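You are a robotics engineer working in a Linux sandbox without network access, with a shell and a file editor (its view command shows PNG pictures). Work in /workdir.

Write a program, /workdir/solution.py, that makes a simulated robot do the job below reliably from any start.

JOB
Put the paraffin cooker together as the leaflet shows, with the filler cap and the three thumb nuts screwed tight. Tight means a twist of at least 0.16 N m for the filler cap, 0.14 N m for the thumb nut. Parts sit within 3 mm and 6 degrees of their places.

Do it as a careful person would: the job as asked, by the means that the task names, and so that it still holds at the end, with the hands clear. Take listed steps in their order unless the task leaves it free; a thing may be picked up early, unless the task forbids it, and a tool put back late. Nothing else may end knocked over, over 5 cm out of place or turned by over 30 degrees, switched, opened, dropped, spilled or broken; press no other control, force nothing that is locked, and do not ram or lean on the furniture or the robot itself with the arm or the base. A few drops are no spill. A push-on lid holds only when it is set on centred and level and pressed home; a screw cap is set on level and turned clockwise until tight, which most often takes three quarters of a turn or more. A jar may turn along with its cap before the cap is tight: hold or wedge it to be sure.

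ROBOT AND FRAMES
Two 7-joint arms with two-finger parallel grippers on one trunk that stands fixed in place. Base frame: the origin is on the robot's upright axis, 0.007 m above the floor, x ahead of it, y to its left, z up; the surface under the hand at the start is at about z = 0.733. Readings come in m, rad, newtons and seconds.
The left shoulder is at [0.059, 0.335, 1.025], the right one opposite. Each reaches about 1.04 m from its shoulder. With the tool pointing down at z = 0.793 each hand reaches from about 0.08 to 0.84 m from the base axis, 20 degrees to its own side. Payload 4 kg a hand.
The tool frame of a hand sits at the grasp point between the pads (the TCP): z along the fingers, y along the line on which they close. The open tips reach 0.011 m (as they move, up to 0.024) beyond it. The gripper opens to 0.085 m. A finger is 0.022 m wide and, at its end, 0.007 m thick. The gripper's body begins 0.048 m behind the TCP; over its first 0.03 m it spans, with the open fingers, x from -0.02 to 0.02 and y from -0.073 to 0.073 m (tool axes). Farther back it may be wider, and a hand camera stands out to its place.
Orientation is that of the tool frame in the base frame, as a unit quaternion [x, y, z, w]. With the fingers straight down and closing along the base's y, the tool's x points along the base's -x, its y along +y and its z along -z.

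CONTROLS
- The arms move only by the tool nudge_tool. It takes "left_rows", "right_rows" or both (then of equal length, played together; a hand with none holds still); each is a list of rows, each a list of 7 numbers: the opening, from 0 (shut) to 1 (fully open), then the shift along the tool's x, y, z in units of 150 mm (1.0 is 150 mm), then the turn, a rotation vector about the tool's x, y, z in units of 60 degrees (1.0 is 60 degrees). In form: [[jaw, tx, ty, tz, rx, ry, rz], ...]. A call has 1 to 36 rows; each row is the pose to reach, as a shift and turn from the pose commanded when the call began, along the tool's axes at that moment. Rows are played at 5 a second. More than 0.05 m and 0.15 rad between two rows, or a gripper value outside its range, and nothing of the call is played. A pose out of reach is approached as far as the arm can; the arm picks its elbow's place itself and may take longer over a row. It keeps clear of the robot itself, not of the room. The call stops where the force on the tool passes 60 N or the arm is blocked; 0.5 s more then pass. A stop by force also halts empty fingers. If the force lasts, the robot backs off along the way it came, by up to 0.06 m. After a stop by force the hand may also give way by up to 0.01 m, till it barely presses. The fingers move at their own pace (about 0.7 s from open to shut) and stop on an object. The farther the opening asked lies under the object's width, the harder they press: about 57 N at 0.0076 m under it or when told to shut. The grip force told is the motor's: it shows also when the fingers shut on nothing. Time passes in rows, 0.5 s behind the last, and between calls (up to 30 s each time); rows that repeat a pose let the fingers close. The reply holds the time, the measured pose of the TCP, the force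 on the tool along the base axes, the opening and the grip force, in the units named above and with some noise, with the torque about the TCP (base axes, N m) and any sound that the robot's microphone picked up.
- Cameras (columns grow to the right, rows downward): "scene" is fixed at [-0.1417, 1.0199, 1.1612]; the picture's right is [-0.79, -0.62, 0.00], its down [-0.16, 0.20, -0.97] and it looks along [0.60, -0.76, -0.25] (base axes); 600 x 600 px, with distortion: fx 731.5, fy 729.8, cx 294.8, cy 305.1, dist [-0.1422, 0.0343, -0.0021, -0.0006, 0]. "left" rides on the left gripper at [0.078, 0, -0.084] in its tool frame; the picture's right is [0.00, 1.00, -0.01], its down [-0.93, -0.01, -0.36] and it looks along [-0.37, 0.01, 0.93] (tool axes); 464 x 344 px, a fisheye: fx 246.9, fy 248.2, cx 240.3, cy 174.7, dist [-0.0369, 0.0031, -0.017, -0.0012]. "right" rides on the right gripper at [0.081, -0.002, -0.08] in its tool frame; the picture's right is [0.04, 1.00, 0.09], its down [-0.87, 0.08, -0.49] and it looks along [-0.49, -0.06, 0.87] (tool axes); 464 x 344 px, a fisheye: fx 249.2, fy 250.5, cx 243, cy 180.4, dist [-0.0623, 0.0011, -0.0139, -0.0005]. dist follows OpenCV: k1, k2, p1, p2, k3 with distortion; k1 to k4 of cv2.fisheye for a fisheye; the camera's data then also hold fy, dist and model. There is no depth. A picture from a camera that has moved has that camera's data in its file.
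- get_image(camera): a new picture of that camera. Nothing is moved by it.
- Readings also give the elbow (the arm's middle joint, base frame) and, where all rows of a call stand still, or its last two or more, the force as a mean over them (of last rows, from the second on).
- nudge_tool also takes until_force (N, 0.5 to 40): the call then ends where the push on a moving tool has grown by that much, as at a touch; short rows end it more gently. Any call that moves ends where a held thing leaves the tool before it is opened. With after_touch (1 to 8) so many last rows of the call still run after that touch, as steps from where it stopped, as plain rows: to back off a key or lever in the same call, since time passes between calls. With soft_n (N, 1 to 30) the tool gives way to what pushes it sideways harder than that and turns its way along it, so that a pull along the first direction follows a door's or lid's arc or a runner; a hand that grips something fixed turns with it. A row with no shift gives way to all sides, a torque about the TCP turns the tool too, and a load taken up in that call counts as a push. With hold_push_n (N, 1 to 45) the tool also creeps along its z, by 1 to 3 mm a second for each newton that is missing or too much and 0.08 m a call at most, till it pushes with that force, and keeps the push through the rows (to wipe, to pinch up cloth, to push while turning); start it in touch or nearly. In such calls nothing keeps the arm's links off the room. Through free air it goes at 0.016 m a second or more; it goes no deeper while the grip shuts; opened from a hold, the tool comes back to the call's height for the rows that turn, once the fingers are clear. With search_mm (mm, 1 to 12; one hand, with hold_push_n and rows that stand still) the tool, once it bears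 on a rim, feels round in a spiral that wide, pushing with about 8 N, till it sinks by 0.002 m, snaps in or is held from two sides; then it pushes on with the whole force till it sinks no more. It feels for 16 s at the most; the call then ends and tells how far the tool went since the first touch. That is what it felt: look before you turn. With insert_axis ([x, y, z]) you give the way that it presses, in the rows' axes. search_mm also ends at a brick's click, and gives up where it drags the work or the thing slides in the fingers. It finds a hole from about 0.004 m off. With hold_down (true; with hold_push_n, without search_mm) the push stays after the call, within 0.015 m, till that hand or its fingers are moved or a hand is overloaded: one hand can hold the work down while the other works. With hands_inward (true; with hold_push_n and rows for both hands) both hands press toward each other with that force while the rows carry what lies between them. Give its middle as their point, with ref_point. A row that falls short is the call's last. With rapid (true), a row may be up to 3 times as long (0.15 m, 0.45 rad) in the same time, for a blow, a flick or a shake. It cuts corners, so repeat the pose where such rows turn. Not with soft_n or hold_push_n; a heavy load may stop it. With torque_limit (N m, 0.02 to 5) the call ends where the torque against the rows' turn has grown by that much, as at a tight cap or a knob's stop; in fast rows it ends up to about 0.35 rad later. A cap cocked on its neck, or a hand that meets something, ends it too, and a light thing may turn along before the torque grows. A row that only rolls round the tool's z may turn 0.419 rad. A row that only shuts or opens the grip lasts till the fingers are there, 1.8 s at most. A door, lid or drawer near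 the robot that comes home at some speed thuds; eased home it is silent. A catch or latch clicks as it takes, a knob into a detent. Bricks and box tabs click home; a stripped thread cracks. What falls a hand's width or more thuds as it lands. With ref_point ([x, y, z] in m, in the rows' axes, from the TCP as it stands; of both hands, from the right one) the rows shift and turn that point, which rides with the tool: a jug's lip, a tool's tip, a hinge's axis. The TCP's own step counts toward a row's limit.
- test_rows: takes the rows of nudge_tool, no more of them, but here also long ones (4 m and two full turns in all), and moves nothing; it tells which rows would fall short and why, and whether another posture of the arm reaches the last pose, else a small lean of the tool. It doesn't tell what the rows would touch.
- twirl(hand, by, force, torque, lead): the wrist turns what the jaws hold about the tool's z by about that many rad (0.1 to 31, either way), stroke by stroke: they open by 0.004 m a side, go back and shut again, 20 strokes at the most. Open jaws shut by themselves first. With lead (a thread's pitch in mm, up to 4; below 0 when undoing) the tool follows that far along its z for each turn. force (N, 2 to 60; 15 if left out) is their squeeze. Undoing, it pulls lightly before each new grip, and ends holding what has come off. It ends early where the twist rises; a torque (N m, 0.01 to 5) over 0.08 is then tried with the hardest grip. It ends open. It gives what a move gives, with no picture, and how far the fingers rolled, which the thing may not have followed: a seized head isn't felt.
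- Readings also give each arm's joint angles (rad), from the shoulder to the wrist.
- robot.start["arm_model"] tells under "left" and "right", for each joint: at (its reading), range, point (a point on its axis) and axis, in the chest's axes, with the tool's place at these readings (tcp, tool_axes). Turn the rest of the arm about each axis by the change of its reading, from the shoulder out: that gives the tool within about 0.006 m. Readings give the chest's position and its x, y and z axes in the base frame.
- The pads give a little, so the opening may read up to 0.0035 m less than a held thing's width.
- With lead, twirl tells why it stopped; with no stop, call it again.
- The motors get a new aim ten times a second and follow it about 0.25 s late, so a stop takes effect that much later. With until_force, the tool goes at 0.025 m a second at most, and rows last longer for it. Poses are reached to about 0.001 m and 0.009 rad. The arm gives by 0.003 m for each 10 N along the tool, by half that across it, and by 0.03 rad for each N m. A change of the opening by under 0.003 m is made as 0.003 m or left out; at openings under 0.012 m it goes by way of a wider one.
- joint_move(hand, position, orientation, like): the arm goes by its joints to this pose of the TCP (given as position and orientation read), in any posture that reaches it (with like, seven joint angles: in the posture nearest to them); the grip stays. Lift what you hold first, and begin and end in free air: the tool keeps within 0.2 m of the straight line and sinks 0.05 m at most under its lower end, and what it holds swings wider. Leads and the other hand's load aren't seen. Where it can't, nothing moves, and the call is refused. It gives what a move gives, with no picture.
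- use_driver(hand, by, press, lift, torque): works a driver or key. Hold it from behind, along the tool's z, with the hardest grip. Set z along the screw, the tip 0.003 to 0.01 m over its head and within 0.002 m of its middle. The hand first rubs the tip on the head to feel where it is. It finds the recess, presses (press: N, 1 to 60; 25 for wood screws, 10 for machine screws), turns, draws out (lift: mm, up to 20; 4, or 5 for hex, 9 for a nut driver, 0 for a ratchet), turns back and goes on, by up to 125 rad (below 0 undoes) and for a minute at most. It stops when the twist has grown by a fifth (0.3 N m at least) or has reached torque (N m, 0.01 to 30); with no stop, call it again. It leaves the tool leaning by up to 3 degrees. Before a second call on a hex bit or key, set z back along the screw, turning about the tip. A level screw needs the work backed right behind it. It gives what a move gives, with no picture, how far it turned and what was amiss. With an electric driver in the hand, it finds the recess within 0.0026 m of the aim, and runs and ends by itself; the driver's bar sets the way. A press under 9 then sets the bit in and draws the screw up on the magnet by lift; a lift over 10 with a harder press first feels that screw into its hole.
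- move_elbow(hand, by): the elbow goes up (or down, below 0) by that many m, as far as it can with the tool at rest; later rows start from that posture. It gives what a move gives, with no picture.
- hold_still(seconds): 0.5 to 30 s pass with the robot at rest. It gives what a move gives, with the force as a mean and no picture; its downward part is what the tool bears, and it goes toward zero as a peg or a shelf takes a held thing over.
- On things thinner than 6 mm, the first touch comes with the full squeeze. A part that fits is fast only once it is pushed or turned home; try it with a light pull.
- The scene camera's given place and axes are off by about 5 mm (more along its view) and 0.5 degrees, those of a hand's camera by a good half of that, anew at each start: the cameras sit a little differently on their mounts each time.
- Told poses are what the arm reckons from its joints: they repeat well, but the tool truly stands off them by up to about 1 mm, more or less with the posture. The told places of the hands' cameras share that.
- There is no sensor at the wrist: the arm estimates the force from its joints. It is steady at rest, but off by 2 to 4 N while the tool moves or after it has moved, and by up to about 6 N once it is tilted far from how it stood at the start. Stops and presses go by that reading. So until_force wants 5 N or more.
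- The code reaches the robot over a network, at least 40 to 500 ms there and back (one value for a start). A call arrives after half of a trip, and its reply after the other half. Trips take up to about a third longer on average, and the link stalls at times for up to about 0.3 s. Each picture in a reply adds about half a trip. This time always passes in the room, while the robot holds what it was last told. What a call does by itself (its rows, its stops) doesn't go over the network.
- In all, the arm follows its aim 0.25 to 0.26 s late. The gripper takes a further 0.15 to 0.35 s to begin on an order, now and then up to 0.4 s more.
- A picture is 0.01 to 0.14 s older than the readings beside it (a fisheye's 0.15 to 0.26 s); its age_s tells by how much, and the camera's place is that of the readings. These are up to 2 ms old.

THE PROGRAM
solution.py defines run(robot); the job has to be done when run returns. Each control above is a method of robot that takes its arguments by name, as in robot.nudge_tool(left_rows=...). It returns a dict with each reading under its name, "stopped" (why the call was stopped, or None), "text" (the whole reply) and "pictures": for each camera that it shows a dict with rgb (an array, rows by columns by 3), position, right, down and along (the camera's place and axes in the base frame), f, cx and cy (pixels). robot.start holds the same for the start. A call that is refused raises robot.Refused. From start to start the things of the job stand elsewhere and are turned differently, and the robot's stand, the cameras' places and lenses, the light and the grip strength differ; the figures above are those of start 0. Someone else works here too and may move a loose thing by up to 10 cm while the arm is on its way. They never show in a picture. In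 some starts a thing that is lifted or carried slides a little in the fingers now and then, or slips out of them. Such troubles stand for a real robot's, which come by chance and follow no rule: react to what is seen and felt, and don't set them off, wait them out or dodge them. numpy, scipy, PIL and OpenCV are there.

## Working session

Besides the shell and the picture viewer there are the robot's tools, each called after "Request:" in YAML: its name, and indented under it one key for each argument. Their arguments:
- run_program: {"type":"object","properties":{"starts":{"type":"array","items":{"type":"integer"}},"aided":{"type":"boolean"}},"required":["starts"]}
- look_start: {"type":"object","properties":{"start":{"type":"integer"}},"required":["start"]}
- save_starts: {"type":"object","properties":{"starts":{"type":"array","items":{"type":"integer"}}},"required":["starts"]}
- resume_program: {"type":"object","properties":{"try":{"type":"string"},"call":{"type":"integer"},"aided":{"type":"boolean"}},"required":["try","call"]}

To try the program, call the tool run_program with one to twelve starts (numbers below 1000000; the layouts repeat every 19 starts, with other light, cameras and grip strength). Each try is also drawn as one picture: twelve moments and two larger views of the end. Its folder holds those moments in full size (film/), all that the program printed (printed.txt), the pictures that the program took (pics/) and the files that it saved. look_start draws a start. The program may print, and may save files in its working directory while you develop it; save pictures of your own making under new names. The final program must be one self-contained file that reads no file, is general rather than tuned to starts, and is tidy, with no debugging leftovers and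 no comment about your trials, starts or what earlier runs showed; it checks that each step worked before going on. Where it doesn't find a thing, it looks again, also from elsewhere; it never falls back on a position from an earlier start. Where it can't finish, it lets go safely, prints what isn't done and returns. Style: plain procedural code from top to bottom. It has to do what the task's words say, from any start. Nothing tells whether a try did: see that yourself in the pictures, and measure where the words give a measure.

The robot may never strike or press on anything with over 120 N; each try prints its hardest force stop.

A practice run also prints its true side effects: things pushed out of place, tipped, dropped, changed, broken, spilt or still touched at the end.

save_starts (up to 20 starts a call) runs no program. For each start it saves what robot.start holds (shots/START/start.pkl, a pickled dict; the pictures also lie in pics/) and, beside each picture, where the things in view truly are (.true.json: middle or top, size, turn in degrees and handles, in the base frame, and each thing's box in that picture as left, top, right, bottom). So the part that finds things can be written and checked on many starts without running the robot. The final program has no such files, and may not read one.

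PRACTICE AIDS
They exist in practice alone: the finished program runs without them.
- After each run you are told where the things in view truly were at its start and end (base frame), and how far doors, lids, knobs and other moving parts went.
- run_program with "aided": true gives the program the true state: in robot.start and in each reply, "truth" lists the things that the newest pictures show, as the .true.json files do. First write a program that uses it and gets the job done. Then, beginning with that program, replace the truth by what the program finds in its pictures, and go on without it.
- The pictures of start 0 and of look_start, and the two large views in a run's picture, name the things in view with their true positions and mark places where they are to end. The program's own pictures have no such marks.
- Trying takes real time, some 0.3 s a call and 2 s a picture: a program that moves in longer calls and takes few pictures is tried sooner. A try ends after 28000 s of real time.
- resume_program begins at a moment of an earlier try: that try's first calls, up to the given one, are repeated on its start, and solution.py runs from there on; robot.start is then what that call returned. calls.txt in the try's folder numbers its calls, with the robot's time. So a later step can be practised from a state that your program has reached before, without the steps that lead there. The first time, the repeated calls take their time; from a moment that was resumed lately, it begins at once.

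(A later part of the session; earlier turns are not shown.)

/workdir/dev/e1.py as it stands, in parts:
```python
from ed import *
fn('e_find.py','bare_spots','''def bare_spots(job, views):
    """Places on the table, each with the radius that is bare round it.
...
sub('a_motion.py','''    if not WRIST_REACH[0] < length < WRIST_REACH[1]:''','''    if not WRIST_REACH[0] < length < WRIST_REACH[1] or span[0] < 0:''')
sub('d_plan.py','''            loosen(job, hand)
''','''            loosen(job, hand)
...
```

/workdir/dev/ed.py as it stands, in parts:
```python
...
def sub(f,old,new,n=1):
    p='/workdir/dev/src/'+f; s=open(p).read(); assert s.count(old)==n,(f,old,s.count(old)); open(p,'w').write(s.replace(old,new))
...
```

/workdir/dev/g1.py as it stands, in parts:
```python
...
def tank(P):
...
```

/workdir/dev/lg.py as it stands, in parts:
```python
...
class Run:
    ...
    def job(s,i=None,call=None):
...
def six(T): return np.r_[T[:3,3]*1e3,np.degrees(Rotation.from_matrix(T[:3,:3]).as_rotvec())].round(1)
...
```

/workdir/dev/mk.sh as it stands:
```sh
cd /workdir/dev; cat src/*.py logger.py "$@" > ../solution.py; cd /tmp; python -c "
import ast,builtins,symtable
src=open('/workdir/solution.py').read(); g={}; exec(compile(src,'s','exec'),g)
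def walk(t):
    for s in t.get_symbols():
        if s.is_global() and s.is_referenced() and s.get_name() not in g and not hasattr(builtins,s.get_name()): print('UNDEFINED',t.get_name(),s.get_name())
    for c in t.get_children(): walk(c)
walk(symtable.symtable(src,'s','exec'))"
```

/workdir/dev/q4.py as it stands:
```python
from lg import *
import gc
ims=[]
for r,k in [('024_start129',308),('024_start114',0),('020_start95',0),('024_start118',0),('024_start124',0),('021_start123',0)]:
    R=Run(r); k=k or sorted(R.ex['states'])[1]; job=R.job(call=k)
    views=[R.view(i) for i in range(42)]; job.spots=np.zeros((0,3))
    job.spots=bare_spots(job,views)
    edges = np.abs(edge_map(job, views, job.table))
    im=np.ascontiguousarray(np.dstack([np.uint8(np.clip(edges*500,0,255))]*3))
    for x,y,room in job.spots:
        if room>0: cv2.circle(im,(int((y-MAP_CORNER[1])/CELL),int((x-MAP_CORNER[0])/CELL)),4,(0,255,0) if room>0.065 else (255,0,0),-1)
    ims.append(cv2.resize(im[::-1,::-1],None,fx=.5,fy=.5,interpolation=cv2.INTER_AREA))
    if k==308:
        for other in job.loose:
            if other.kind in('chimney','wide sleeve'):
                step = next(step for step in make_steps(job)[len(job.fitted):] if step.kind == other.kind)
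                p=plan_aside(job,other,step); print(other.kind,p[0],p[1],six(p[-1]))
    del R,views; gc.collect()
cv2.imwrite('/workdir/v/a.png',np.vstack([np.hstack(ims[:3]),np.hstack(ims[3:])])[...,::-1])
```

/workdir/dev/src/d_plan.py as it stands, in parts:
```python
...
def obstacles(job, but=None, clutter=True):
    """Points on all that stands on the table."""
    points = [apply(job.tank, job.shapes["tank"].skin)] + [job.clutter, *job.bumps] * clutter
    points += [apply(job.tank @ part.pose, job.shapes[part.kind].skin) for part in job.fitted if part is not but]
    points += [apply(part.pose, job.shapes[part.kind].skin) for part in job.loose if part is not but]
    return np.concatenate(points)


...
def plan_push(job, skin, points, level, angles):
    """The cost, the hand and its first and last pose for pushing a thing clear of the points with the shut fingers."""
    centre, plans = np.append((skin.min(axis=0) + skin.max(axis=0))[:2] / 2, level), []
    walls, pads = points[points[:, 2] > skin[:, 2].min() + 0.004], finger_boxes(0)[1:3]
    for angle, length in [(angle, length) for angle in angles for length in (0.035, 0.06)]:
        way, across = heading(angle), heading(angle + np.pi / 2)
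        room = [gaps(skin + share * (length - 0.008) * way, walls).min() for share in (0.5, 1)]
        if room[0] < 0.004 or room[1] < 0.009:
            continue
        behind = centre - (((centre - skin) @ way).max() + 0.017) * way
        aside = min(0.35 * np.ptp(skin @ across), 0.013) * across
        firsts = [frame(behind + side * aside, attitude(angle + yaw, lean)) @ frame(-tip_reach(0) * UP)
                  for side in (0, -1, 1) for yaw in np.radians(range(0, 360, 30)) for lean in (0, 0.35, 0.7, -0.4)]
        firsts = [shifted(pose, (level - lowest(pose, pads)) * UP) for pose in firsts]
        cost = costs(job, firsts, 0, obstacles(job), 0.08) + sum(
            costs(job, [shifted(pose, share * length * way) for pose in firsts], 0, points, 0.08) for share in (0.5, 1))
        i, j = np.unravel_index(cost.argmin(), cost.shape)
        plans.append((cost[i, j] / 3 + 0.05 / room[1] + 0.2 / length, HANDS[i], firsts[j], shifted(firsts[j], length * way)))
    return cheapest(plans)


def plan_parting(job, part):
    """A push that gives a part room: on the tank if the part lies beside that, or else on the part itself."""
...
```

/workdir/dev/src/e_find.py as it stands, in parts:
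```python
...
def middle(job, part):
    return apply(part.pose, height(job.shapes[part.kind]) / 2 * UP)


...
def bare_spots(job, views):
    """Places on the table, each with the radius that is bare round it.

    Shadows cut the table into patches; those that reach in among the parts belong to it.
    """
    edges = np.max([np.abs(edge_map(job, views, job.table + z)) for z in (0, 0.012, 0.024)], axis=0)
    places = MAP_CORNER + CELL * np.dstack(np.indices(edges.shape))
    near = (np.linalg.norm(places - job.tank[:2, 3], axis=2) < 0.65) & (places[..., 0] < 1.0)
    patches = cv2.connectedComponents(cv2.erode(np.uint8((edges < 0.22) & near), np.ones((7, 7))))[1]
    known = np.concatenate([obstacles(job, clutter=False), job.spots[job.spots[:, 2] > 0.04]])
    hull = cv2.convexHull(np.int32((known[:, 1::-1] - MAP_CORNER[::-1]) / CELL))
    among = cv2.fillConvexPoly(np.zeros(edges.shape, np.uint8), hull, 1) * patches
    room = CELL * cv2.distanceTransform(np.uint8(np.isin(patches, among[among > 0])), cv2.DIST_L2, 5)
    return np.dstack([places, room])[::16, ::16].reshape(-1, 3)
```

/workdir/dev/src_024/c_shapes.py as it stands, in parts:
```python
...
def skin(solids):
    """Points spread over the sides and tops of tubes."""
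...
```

View /workdir/v/a.png

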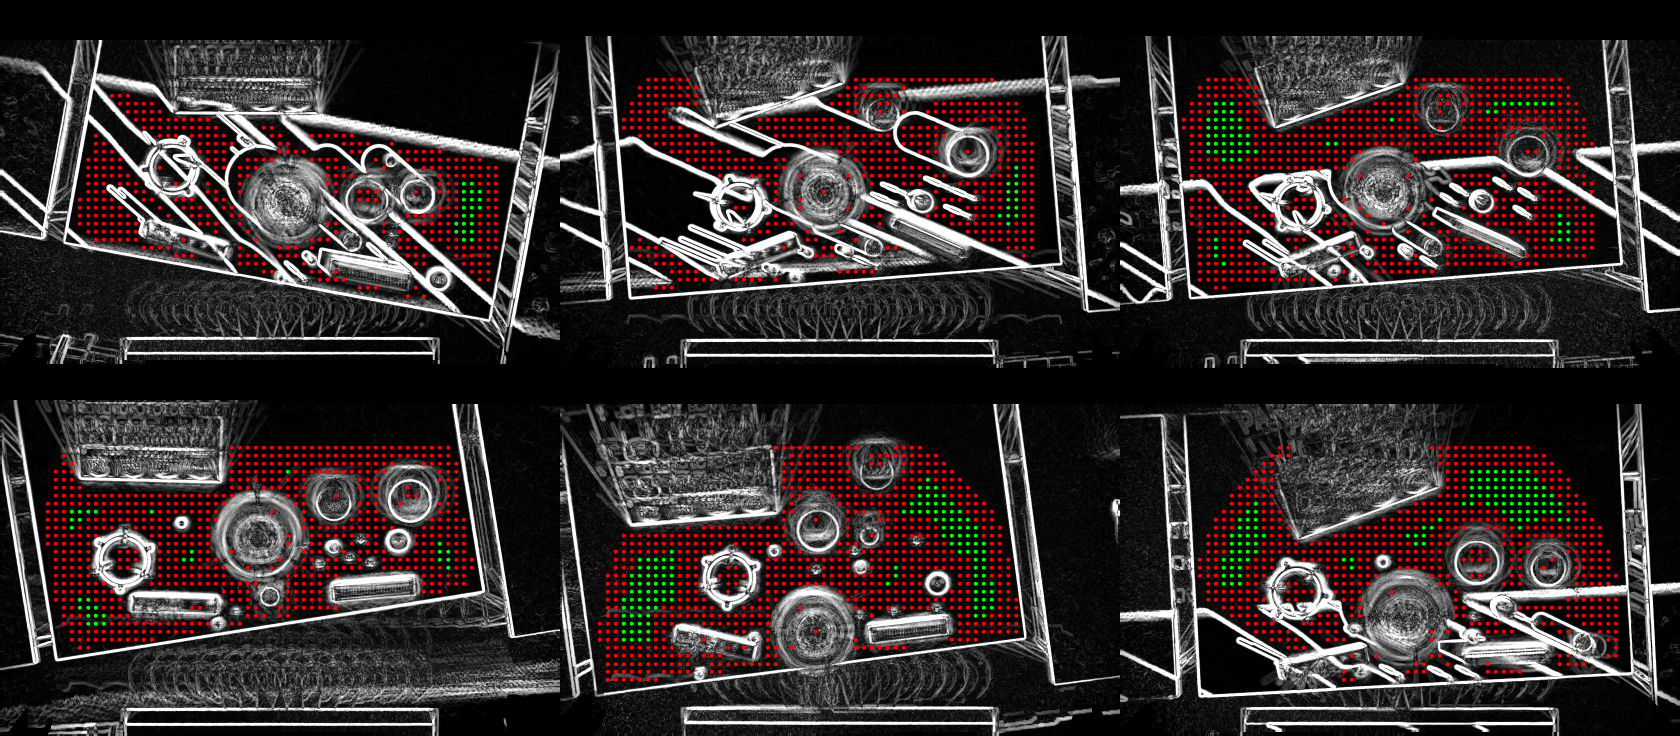

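```bash
cd /workdir/dev; cat > e2.py <<'E'
from ed import *
sub('e_find.py','''    known = np.concatenate([obstacles(job, clutter=False), job.spots[job.spots[:, 2] > 0.04]])
''','''    known = np.array([job.tank[:3, 3], *(middle(job, part) for part in job.loose), *job.spots[job.spots[:, 2] > 0.04]])
''')
sub('d_plan.py','''    for angle, length in [(angle, length) for angle in angles for length in (0.035, 0.06)]:
''','''    table = cv2.convexHull(np.float32([centre, *job.spots[job.spots[:, 2] > 0]])[:, :2].copy())
    for angle, length in [(angle, length) for angle in angles for length in (0.035, 0.06)]:
''')
sub('d_plan.py','''        if room[0] < 0.004 or room[1] < 0.009:
''','''        front = skin[(skin @ way).argmax()] + length * way
        if room[0] < 0.004 or room[1] < 0.009 or cv2.pointPolygonTest(table, front[:2].tolist(), True) < 0:
''')
sub('d_plan.py','''for pushing a thing clear of the points with the shut fingers."""''','''for pushing a thing clear of the points, but not off the table."""''')
E
python e2.py; python q4.py
cat > q6.py <<'E'
from lg import *
import time
R=Run('024_start124'); job=R.job(call=sorted(R.ex['states'])[1])
for p in job.loose:
    if p.kind in('cap','nut'):
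        t=time.time(); c=plan_parting(job,p); print(p.kind,six(p.pose),c[0],c[1:2],(c[3]-c[2])[:3,3].round(3) if len(c)>1 else '',round(time.time()-t))
E
python q6.py; cat src/b_vision.py src/c_shapes.py
```

```text
wide sleeve 1.4552881707973393 right [ 528.  -576.   741.8   -0.    -0.  -132.4]
chimney 1.6026890969830179 right [ 648.  -576.   741.8   -0.    -0.  -116.9]
cap [622.6 -62.9 733.7  -0.   -0.   -0. ] 4.684866929096187 ('right',) [-0.035 -0.049  0.   ] 4
nut [411.7 256.7 733.7  -0.   -0.    0. ] 6.3720554813566075 ('left',) [-0.024 -0.055  0.   ] 4
nut [671.3 196.6 733.7  -0.   -0.   -0. ] 4.89185913725904 ('left',) [-0.054 -0.027  0.   ] 4
nut [308.  420.1 731.9   0.    0.   -0. ] 5.16825263193885 ('right',) [0.011 0.059 0.   ] 1


# ---------------------------------------------------------------- pictures

def make_view(hand, picture, read, opening):
    axes = np.array([picture["right"], picture["down"], picture["along"]]).T
    return SimpleNamespace(
        hand=hand, read=read, opening=opening, clear=None,
        told=frame(picture["position"], Rotation.from_matrix(axes).as_matrix()),
        focal=np.array([picture["f"], picture["fy"]]), dist=np.array(picture["dist"]),
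        centre=np.array([picture["cx"], picture["cy"]]),
        image=cv2.GaussianBlur(np.float32(picture["rgb"]), (0, 0), 0.6))


def snapshot(job, hand):
    picture = job.robot.get_image(camera=hand)["pictures"][hand]
    return make_view(hand, picture, measured(job, hand), job.reply[hand + "_opening"])


def with_hues(views):
    """The views, and copies of them that show the hue alone, without light and shade."""
    logs = [cv2.GaussianBlur(np.log(view.image + 8), (0, 0), 0.6) for view in views]
    return views + [SimpleNamespace(**{**vars(view), "image": 120 + 250 * (log - log.mean(axis=2, keepdims=True))})
                    for view, log in zip(views, logs)]


def camera(job, view):
    return view.told @ job.fix[view.hand]


def tool_at(job, view):
    return view.told @ inverse(job.mount[view.hand])


def pixels(view, points):
    """Fisheye projection of points that are given in the camera's axes."""
    radius = np.hypot(points[..., 0], points[..., 1]) + 1e-12
    angle = np.minimum(np.arctan2(radius, points[..., 2]), 1.25)
    square, k = angle * angle, view.dist
    bent = angle * (1 + square * (k[0] + square * (k[1] + square * (k[2] + square * k[3]))))
    return points[..., :2] * (bent / radius)[..., None] * view.focal + view.centre


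def project(job, view, points):
    return pixels(view, apply(inverse(camera(job, view)), points))


def sample(image, places, how=cv2.INTER_LINEAR):
    flat = np.float32(places).reshape(len(places), -1, 2)
    return cv2.remap(image, flat, None, how).reshape(places.shape[:-1] + image.shape[2:])


def corners(low, high, counts=(2, 2, 2)):
    return np.array(np.meshgrid(*map(np.linspace, low, high, counts))).reshape(3, -1).T


def mask_fingers(job, view, mask, tool, opening):
    for low, high in finger_boxes(opening):
        hull = cv2.convexHull(np.int32(project(job, view, apply(tool, corners(low, high, (3, 3, 3)))).round()))
        cv2.fillConvexPoly(mask, hull, 0)
        cv2.polylines(mask, [hull], True, 0, 5)


def clear_mask(job, view):
    """The pixels that show the room, not the fingers or the rim of the lens."""
    if view.clear is None:
        view.clear = mask = np.zeros(view.image.shape[:2], np.uint8)
        cv2.circle(mask, np.int32(view.centre).tolist(), int(0.93 * view.focal[0]), 1, -1)
        mask[:3], mask[-3:], mask[:, :3], mask[:, -3:] = 0, 0, 0, 0
        mask_fingers(job, view, mask, tool_at(job, view), view.opening)
    return view.clear


# ---------------------------------------------------------------- outlines

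def hidden(points, eye, solids):
    """Which points the upright tubes (x, y, outer, inner, foot, top) hide from the eye."""
    if not len(solids):
        return np.zeros(len(points), bool)
    x, y, outer, inner, foot, top = np.asarray(solids).T[:, None, :]
    ray = eye - points
    rise = np.where(np.abs(ray[:, 2:]) < 1e-6, 1e-6, ray[:, 2:])
    ends = (foot + 2e-4 - points[:, 2:]) / rise, (top - 2e-4 - points[:, 2:]) / rise
    first, last = np.maximum(np.minimum(*ends), 0), np.minimum(np.maximum(*ends), 1)
    dx, dy = points[:, :1] - x, points[:, 1:2] - y
    a = ray[:, :1] ** 2 + ray[:, 1:2] ** 2 + 1e-12
    b, c = dx * ray[:, :1] + dy * ray[:, 1:2], dx * dx + dy * dy
    near, at_first, at_last = (a * t * t + 2 * b * t + c
                               for t in (np.clip(-b / a, first, last), first, last))
    through = (near < (outer - 2e-4) ** 2) & (np.maximum(at_first, at_last) > (inner + 2e-4) ** 2)
    return (through & (last > first)).any(axis=1)


def outline(shape, eye, focal):
    """Points and tangents of the shape's edges that the eye sees, in the shape's own axes."""
    points, tangents = [], []
    segments = list(shape.lines)
    for x, y, radius, foot, top in shape.walls:
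        away = eye[:2] - (x, y)
        if norm(away) > 1.05 * radius:
            for side in (-1, 1):
                rim = (x, y, 0) + radius * heading(bearing(away) + side * np.arccos(radius / norm(away)))
                segments.append((rim + foot * UP, rim + top * UP))
    for start, end in segments:
        a, b = start - eye, end - eye
        count = min(int(norm(a / norm(a) - b / norm(b)) * focal / 2.5), 40)
        if count:
            points.append(start + np.outer((np.arange(count) + 0.5) / count, end - start))
            tangents.append(np.tile((end - start) / norm(end - start), (count, 1)))
    for x, y, radius, z in shape.rings:
        count = int(np.clip(2.5 * radius * focal / norm(eye - (x, y, z)), 10, 160))
        around = np.arange(count) * 2 * np.pi / count
        cos, sin = np.cos(around), np.sin(around)
        points.append(np.stack([x + radius * cos, y + radius * sin, z + 0 * cos], 1))
        tangents.append(np.stack([-sin, cos, 0 * cos], 1))
    points, tangents = np.concatenate(points), np.concatenate(tangents)
    seen = ~hidden(points, eye, shape.solids)
    return points[seen], tangents[seen]


def match_edges(job, view, shape, placed, span, blockers=(), masked=True):
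    """Seeks the picture's edges within span pixels of the shape's, placed in the camera's axes.

    Gives the outline points, their normals and matches in the picture, and how sharp each is.
    """
    points, tangents = outline(shape, np.linalg.inv(placed)[:3, 3], view.focal[0])
    places = pixels(view, apply(placed, points))
    keep = np.isin(np.arange(len(places)), np.unique(places // 1.5 @ (1, 1000), return_index=True)[1])
    keep &= ((places > 2) & (places < np.array(view.image.shape[1::-1]) - 3)).all(axis=1)
    if masked and keep.any():
        keep &= sample(clear_mask(job, view), places, cv2.INTER_NEAREST) > 0
        eye = camera(job, view)
        keep &= ~hidden(apply(eye @ placed, points), eye[:3, 3], blockers)
    if keep.sum() < 4:
        return None
    points, places = points[keep], places[keep]
    along = pixels(view, apply(placed, points + 1e-4 * tangents[keep])) - places
    along /= np.linalg.norm(along, axis=1, keepdims=True) + 1e-12
    normals = along[:, ::-1] * (1, -1)
    steps = np.arange(-np.ceil(span) - 1, np.ceil(span) + 1.1, 0.5)
    grid = (places[:, None, None] + steps[None, :, None, None] * normals[:, None, None]
            + np.array([-0.7, 0.7])[None, None, :, None] * along[:, None, None])
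    colours = sample(view.image, grid, cv2.INTER_CUBIC)
    profile = colours.mean(axis=2)
    across = ((profile[:, 2:] - profile[:, :-2]) ** 2).sum(axis=2)
    lengthwise = ((colours[:, 1:-1, 0] - colours[:, 1:-1, 1]) ** 2).sum(axis=2) / 2
    energy = np.sqrt(across)
    before, here, after = energy[:, :-2], energy[:, 1:-1], energy[:, 2:]
    offsets = steps[2:-2] + 0.25 * (after - before) / np.maximum(2 * here - before - after, 1e-6)
    floor = (3.0 + 0.035 * profile[:, 2:-2].mean(axis=2)) ** 2
    sharp = np.maximum(across - 3 * lengthwise, 0)[:, 1:-1] / (across[:, 1:-1] + floor)
    sharp *= (here >= before) & (here > after)
    offsets = np.where(sharp > 0, offsets, 0)
    best = (sharp * here ** 0.25 * np.exp(-(offsets / span) ** 2 * 2)).argmax(axis=1)
    each = np.arange(len(best))
    return SimpleNamespace(points=points, normals=normals, offsets=offsets[each, best],
                           places=places, sharp=sharp[each, best], share=keep.mean())


def support(matches):
    """The share of the outline that lies on an edge in the pictures."""
    hits = [m.sharp * np.exp(-(m.offsets / 1.1) ** 2) for m in matches if m]
    return float(np.concatenate(hits).sum() / (sum(map(len, hits)) + 5)) if hits else 0.0


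def evidence(matches):
    """How many points of the outline lie on an edge."""
    return support(matches) * sum(len(m.points) for m in matches if m)


def borne_out(job, views, shape, pose, blockers=()):
    return support([match_edges(job, view, shape, inverse(camera(job, view)) @ pose, 2.0, blockers) for view in views])


def fit(job, sights, place, spread, spans, blockers=(), start=0.0):
    """Adjusts parameters, which are within about spread of zero, till outlines lie on edges.

    sights are pairs of view and shape; place(parameters, view, shape) puts the shape in the
    camera's axes. Gives the parameters and the last matches.
    """
    spread = np.asarray(spread, float)
    values = start + np.zeros(len(spread))
    for span in (*spans, None):
        matches = [match_edges(job, view, shape, place(values, view, shape), span or 2.0, blockers,
                               shape.name != "pads") for view, shape in sights]
        if span is None or not any(matches):
            return values, matches
        slopes = []
        for (view, shape), m in zip(sights, matches):
            if m:
                moved = [apply(place(values + step, view, shape), m.points)
                         for step in np.diag(spread) * 1e-3]
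                slopes.append(((pixels(view, np.array(moved)) - m.places) * m.normals).sum(2).T * 1e3)
        slopes = np.concatenate(slopes)
        offsets = np.concatenate([m.offsets for m in matches if m])
        sharp = np.concatenate([m.sharp for m in matches if m])
        step = np.zeros(len(spread))
        for width in (1.0, 0.6, 0.4, 0.4):
            weights = sharp ** 2 / (1 + ((offsets - slopes @ step) / (width * span)) ** 2) ** 2
            weighted = slopes.T * weights
            step = np.linalg.solve(weighted @ slopes + np.eye(len(spread)),
                                   weighted @ offsets - values / spread)
        values = values + step * spread


def nudged(pose, values):
    """The pose shifted by the first three values and turned about its origin by the others."""
    return frame(pose[:3, 3] + values[:3], turn(values[3:6]) @ pose[:3, :3])


def locate(job, views, shape, guess, spread, spans, blockers=()):
    """The shape's pose near a guess, and the matches that bear it out."""
    backs = {id(view): inverse(camera(job, view)) for view in views}
    values, matches = fit(job, [(view, shape) for view in views],
                          lambda v, view, _: backs[id(view)] @ nudged(guess, v),
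                          np.maximum(spread, 1e-6), spans, blockers)
    return nudged(guess, values), matches


# ---------------------------------------------------------------- shapes

def tip_reach(opening):
    """How far the finger tips stand beyond the TCP."""
    return np.sqrt(0.05715 ** 2 - (opening / 2 - 0.0049) ** 2) - 0.0325


def finger_boxes(opening):
    """Boxes (low and high corner, in tool axes) around the fingers and their links."""
    half, tip = opening / 2, tip_reach(opening)
    one_side = [((-0.011, half, tip - 0.038), (0.011, half + 0.0075, tip)),
                ((-0.008, half + 0.0075, tip - 0.038), (0.008, half + 0.015, tip - 0.002)),
                ((-0.018, half + 0.001, tip - 0.054), (0.018, half + 0.018, tip - 0.038)),
                ((-0.014, half + 0.018, tip - 0.066), (0.014, half + 0.034, tip - 0.043)),
                ((-0.0195, 0.6 * half, -0.08), (0.0195, 0.063 + 0.25 * half, tip - 0.058))]
    boxes = [((-0.0375, -0.0375, -0.11), (0.0375, 0.0375, -0.075))]
    for (x0, y0, z0), (x1, y1, z1) in one_side:
        boxes += [((x0, y0, z0), (x1, y1, z1)), ((x0, -y1, z0), (x1, -y0, z1))]
    return np.array(boxes)


WRIST_BOXES = np.array([((0.062, -0.022, -0.120), (0.110, 0.022, -0.073)),
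                        ((0.030, -0.012, -0.135), (0.075, 0.012, -0.095)),
                        ((-0.068, -0.025, -0.130), (-0.030, 0.025, -0.072)),
                        ((-0.046, -0.046, -0.310), (0.046, 0.046, -0.100)),
                        ((-0.015, -0.064, -0.098), (0.015, 0.064, -0.080)),
                        ((0.030, -0.050, -0.175), (0.092, 0.050, -0.130))])

# Each part as a stack of tubes: outer radius, inner radius, foot and top, in mm at nominal size.
PROFILES = {
    "cap": [(14.0, 0, 0, 15.3)],
    "wick": [(3.5, 0, 0, 17.6), (6.1, 0, 17.6, 31.1), (3.7, 0, 31.1, 39.6)],
    "narrow sleeve": [(26.5, 24.0, 0, 81.5)],
    "wide sleeve": [(49.2, 46.55, 0, 81.5)],
    "chimney": [(61.3, 58.8, 0, 84.2)],
    "spreader": [(22.0, 0, 0, 7.6), (29.7, 0, 7.6, 9.2), (6.9, 0, 12.0, 24.6)],
    "spacer": [(7.1, 3.9, 0, 88.2)],
    "nut": [(7.0, 3.6, 0, 3.6), (11.3, 3.6, 3.6, 14.7)],
}
TANK_TOP, TUBE_TOP, ROD_TOP = 60.0, 80.0, 169.2
TUBE_CIRCLE, ROD_CIRCLE, NECK_CIRCLE = 37.4, 86.25, 85.15
STAND_THICKNESS = 7.4
# The peg strip, and the wick rack flat or on its side: half the length and width, the height, and that of the pegs.
HOLDERS = ([(124.3, 23.6, 11.0, 33.0)], [(120.0, 24.2, 24.0, 0.0), (120.0, 12.0, 48.4, 0.0)])


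def around(radius, degrees):
    return [tuple(radius * heading(np.radians(d))[:2]) for d in degrees]


TUBES = around(TUBE_CIRCLE, range(30, 360, 60))
RODS = around(ROD_CIRCLE, (60, 180, 300))


def make_shape(name, size, solids=(), rings=(), walls=(), lines=()):
    unit = size / 1000
    solids = np.reshape(solids, (-1, 6)) * unit
    return SimpleNamespace(name=name, solids=solids, skin=skin(solids),
                           rings=np.reshape(rings, (-1, 4)) * unit,
                           walls=np.reshape(walls, (-1, 5)) * unit,
                           lines=np.reshape(lines, (-1, 2, 3)) * unit)


def rims(solids):
    return [(x, y, radius, z) for x, y, outer, inner, foot, top in solids
            for radius in (outer, inner) if radius for z in (foot, top)]


def tank_shape(size):
    solids = [(0, 0, 105.2, 0, 0, 53.7), (0, 0, 100.65, 0, 53.7, TANK_TOP),
              (0, 0, 57.2, 51.9, TANK_TOP, 67.9), (0, 0, 21.95, 0, TANK_TOP, 67.9),
              (NECK_CIRCLE, 0, 9.7, 0, TANK_TOP, 72.2)]
    solids += [(x, y, 6.9, 4.05, TANK_TOP, TUBE_TOP) for x, y in TUBES]
    rings = [(x, y, radius, top) for x, y, outer, inner, _, top in solids
             for radius in (outer, inner) if radius]
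    rings += [(NECK_CIRCLE, 0, 8.1, 72.2)] + [(x, y, 1.8, ROD_TOP) for x, y in RODS]
    solids += [(x, y, 2.67, 0, TANK_TOP, ROD_TOP - 1) for x, y in RODS]
    walls = [(x, y, outer, foot, top) for x, y, outer, _, foot, top in solids[4:]]
    return make_shape("tank", size, solids, rings, walls)


def stand_shape(size):
    solids = [(0, 0, 76.3, 65.4, 0, STAND_THICKNESS)]
    solids += [(x, y, 10.9, 4.8, 0, STAND_THICKNESS) for x, y in RODS]
    rings, lines = rims(solids), []
    for angle in np.radians([0, 120, 240]):
        along, across = heading(angle), 2.6 * heading(angle + np.pi / 2)
        lines += [(46 * along + side + 27.5 * UP, 86 * along + side + 27.5 * UP)
                  for side in (across, -across)]
        solids += [(*(r * along)[:2], 2.6, 0, 7 + abs(r - 68) / 2, 27.4) for r in range(44, 90, 4)]
    return make_shape("stand", size, solids, rings, lines=lines)


def make_shapes(size):
    shapes = {"tank": tank_shape(size), "stand": stand_shape(size)}
    for kind, profile in PROFILES.items():
        solids = [(0, 0, *tube) for tube in profile]
        walls = [(0, 0, outer, foot, top) for outer, _, foot, top in profile]
        shapes[kind] = make_shape(kind, size, solids, rims(solids) + [(0, 0, 11.4, 0)] * (kind == "cap"), walls)
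    return shapes


def holder_shape(size, x, y, top, pegs):
    rim = [(x, y, top), (-x, y, top), (-x, -y, top), (x, -y, top)]
    shape = make_shape("holder", size, [(at, 0, 2, 0, 0, pegs) for at in np.linspace(-100.8, 100.8, 6)],
                       lines=list(zip(rim, rim[1:] + rim[:1])))
    board = corners((-x, -y, top - 3), (x, y, top - 3), (40, 8, 1))
    shape.skin = np.concatenate([shape.skin, board * size / 1000])
    return shape


def pads_shape(opening):
    half, tip = 500 * opening, 1000 * tip_reach(opening)
    lines = []
    for y in (-half, half):
        out = np.sign(y)
        lines += [((9.45, y + out, tip - 1.4), (9.45, y + 6.5 * out, tip - 1.4)),
                  ((10.9, y, tip - 3), (10.9, y, tip - 35))]
        if opening > 0.04:
            lines += [((8.5, y, tip), (-8.5, y, tip)), ((-10.9, y, tip - 3), (-10.9, y, tip - 35))]
    return make_shape("pads", 1.0, lines=lines)


def placed_shape(shape, pose):
    """The shape after a shift and a turn about the vertical."""
    def carried(rows, heights):
        rows = rows.copy()
        rows[:, :2] = rows[:, :2] @ pose[:2, :2].T + pose[:2, 3]
        rows[:, -heights:] += pose[2, 3]
        return rows
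    return SimpleNamespace(name=shape.name, solids=carried(shape.solids, 2), rings=carried(shape.rings, 1),
                           walls=carried(shape.walls, 2), lines=apply(pose, shape.lines))


def joined(shapes):
    return SimpleNamespace(name=shapes[0].name, **{
        key: np.concatenate([getattr(shape, key) for shape in shapes])
        for key in ("solids", "rings", "walls", "lines")})


def cooker_shape(job, but=None):
    """The tank with all that has been put on it, but for one kind of part."""
    return joined([job.shapes["tank"]] + [placed_shape(job.shapes[part.kind], part.pose)
                                          for part in job.fitted if part.kind != but])


def marks_shape(job, beyond):
    """Only those things on the cooker that stand farther off its axis: they tell how it is turned."""
    shape = cooker_shape(job)
    shape.rings, shape.walls = (rows[np.hypot(rows[:, 0], rows[:, 1]) > beyond] for rows in (shape.rings, shape.walls))
    return shape


def height(shape):
    return shape.solids[:, 5].max()


def girth(shape):
    return (np.hypot(*shape.solids[:, :2].T) + shape.solids[:, 2]).max()


def on_its_side(shape):
    """The shape's pose when it lies with its middle over the origin."""
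    return frame(girth(shape) * UP, turn([0, np.pi / 2, 0])) @ frame(-height(shape) / 2 * UP)


def on_its_head(shape):
    return frame(height(shape) * UP, turn([0, np.pi, 0]))


def skin(solids):
    """Points spread over the sides and tops of tubes."""
    points = [np.zeros((0, 3))]
    for x, y, outer, inner, foot, top in solids:
        circles = [(outer, z) for z in np.linspace(foot, top, int((top - foot) / 0.012) + 2)]
        circles += [(radius, top) for radius in np.arange(inner, outer, 0.012)]
        for radius, z in circles:
            turns = np.linspace(0, 2 * np.pi, int(radius * 800) + 4, endpoint=False)
            points.append(np.stack([x + radius * np.cos(turns), y + radius * np.sin(turns), z + 0 * turns], 1))
    return np.concatenate(points)
```

```bash
cd /workdir/dev; cp -r src src_025; sh mk.sh t_full.py; python -c "import ast;ast.parse(open('/workdir/solution.py').read())"; tail -5 /workdir/solution.py; df -h /workdir | tail -1; free -m | head -2
```

```text
    try: g(_Robot(robot))
    except BaseException: dbg(_tb.format_exc()); raise
    finally:
        STATES[CALLS[0]]=state(JOB[0],True); dbg('END',_tm.time()-T0); _pk.dump((LOG,dict(states=STATES,truth=TRUTH)),open('log.pkl','wb'))
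_wrap('run')(_guard)
/dev/vda        252G   11G   71G  13% /
               total        used        free      shared  buff/cache   available
Mem:            3984         426        2403          13        1410        3558
```

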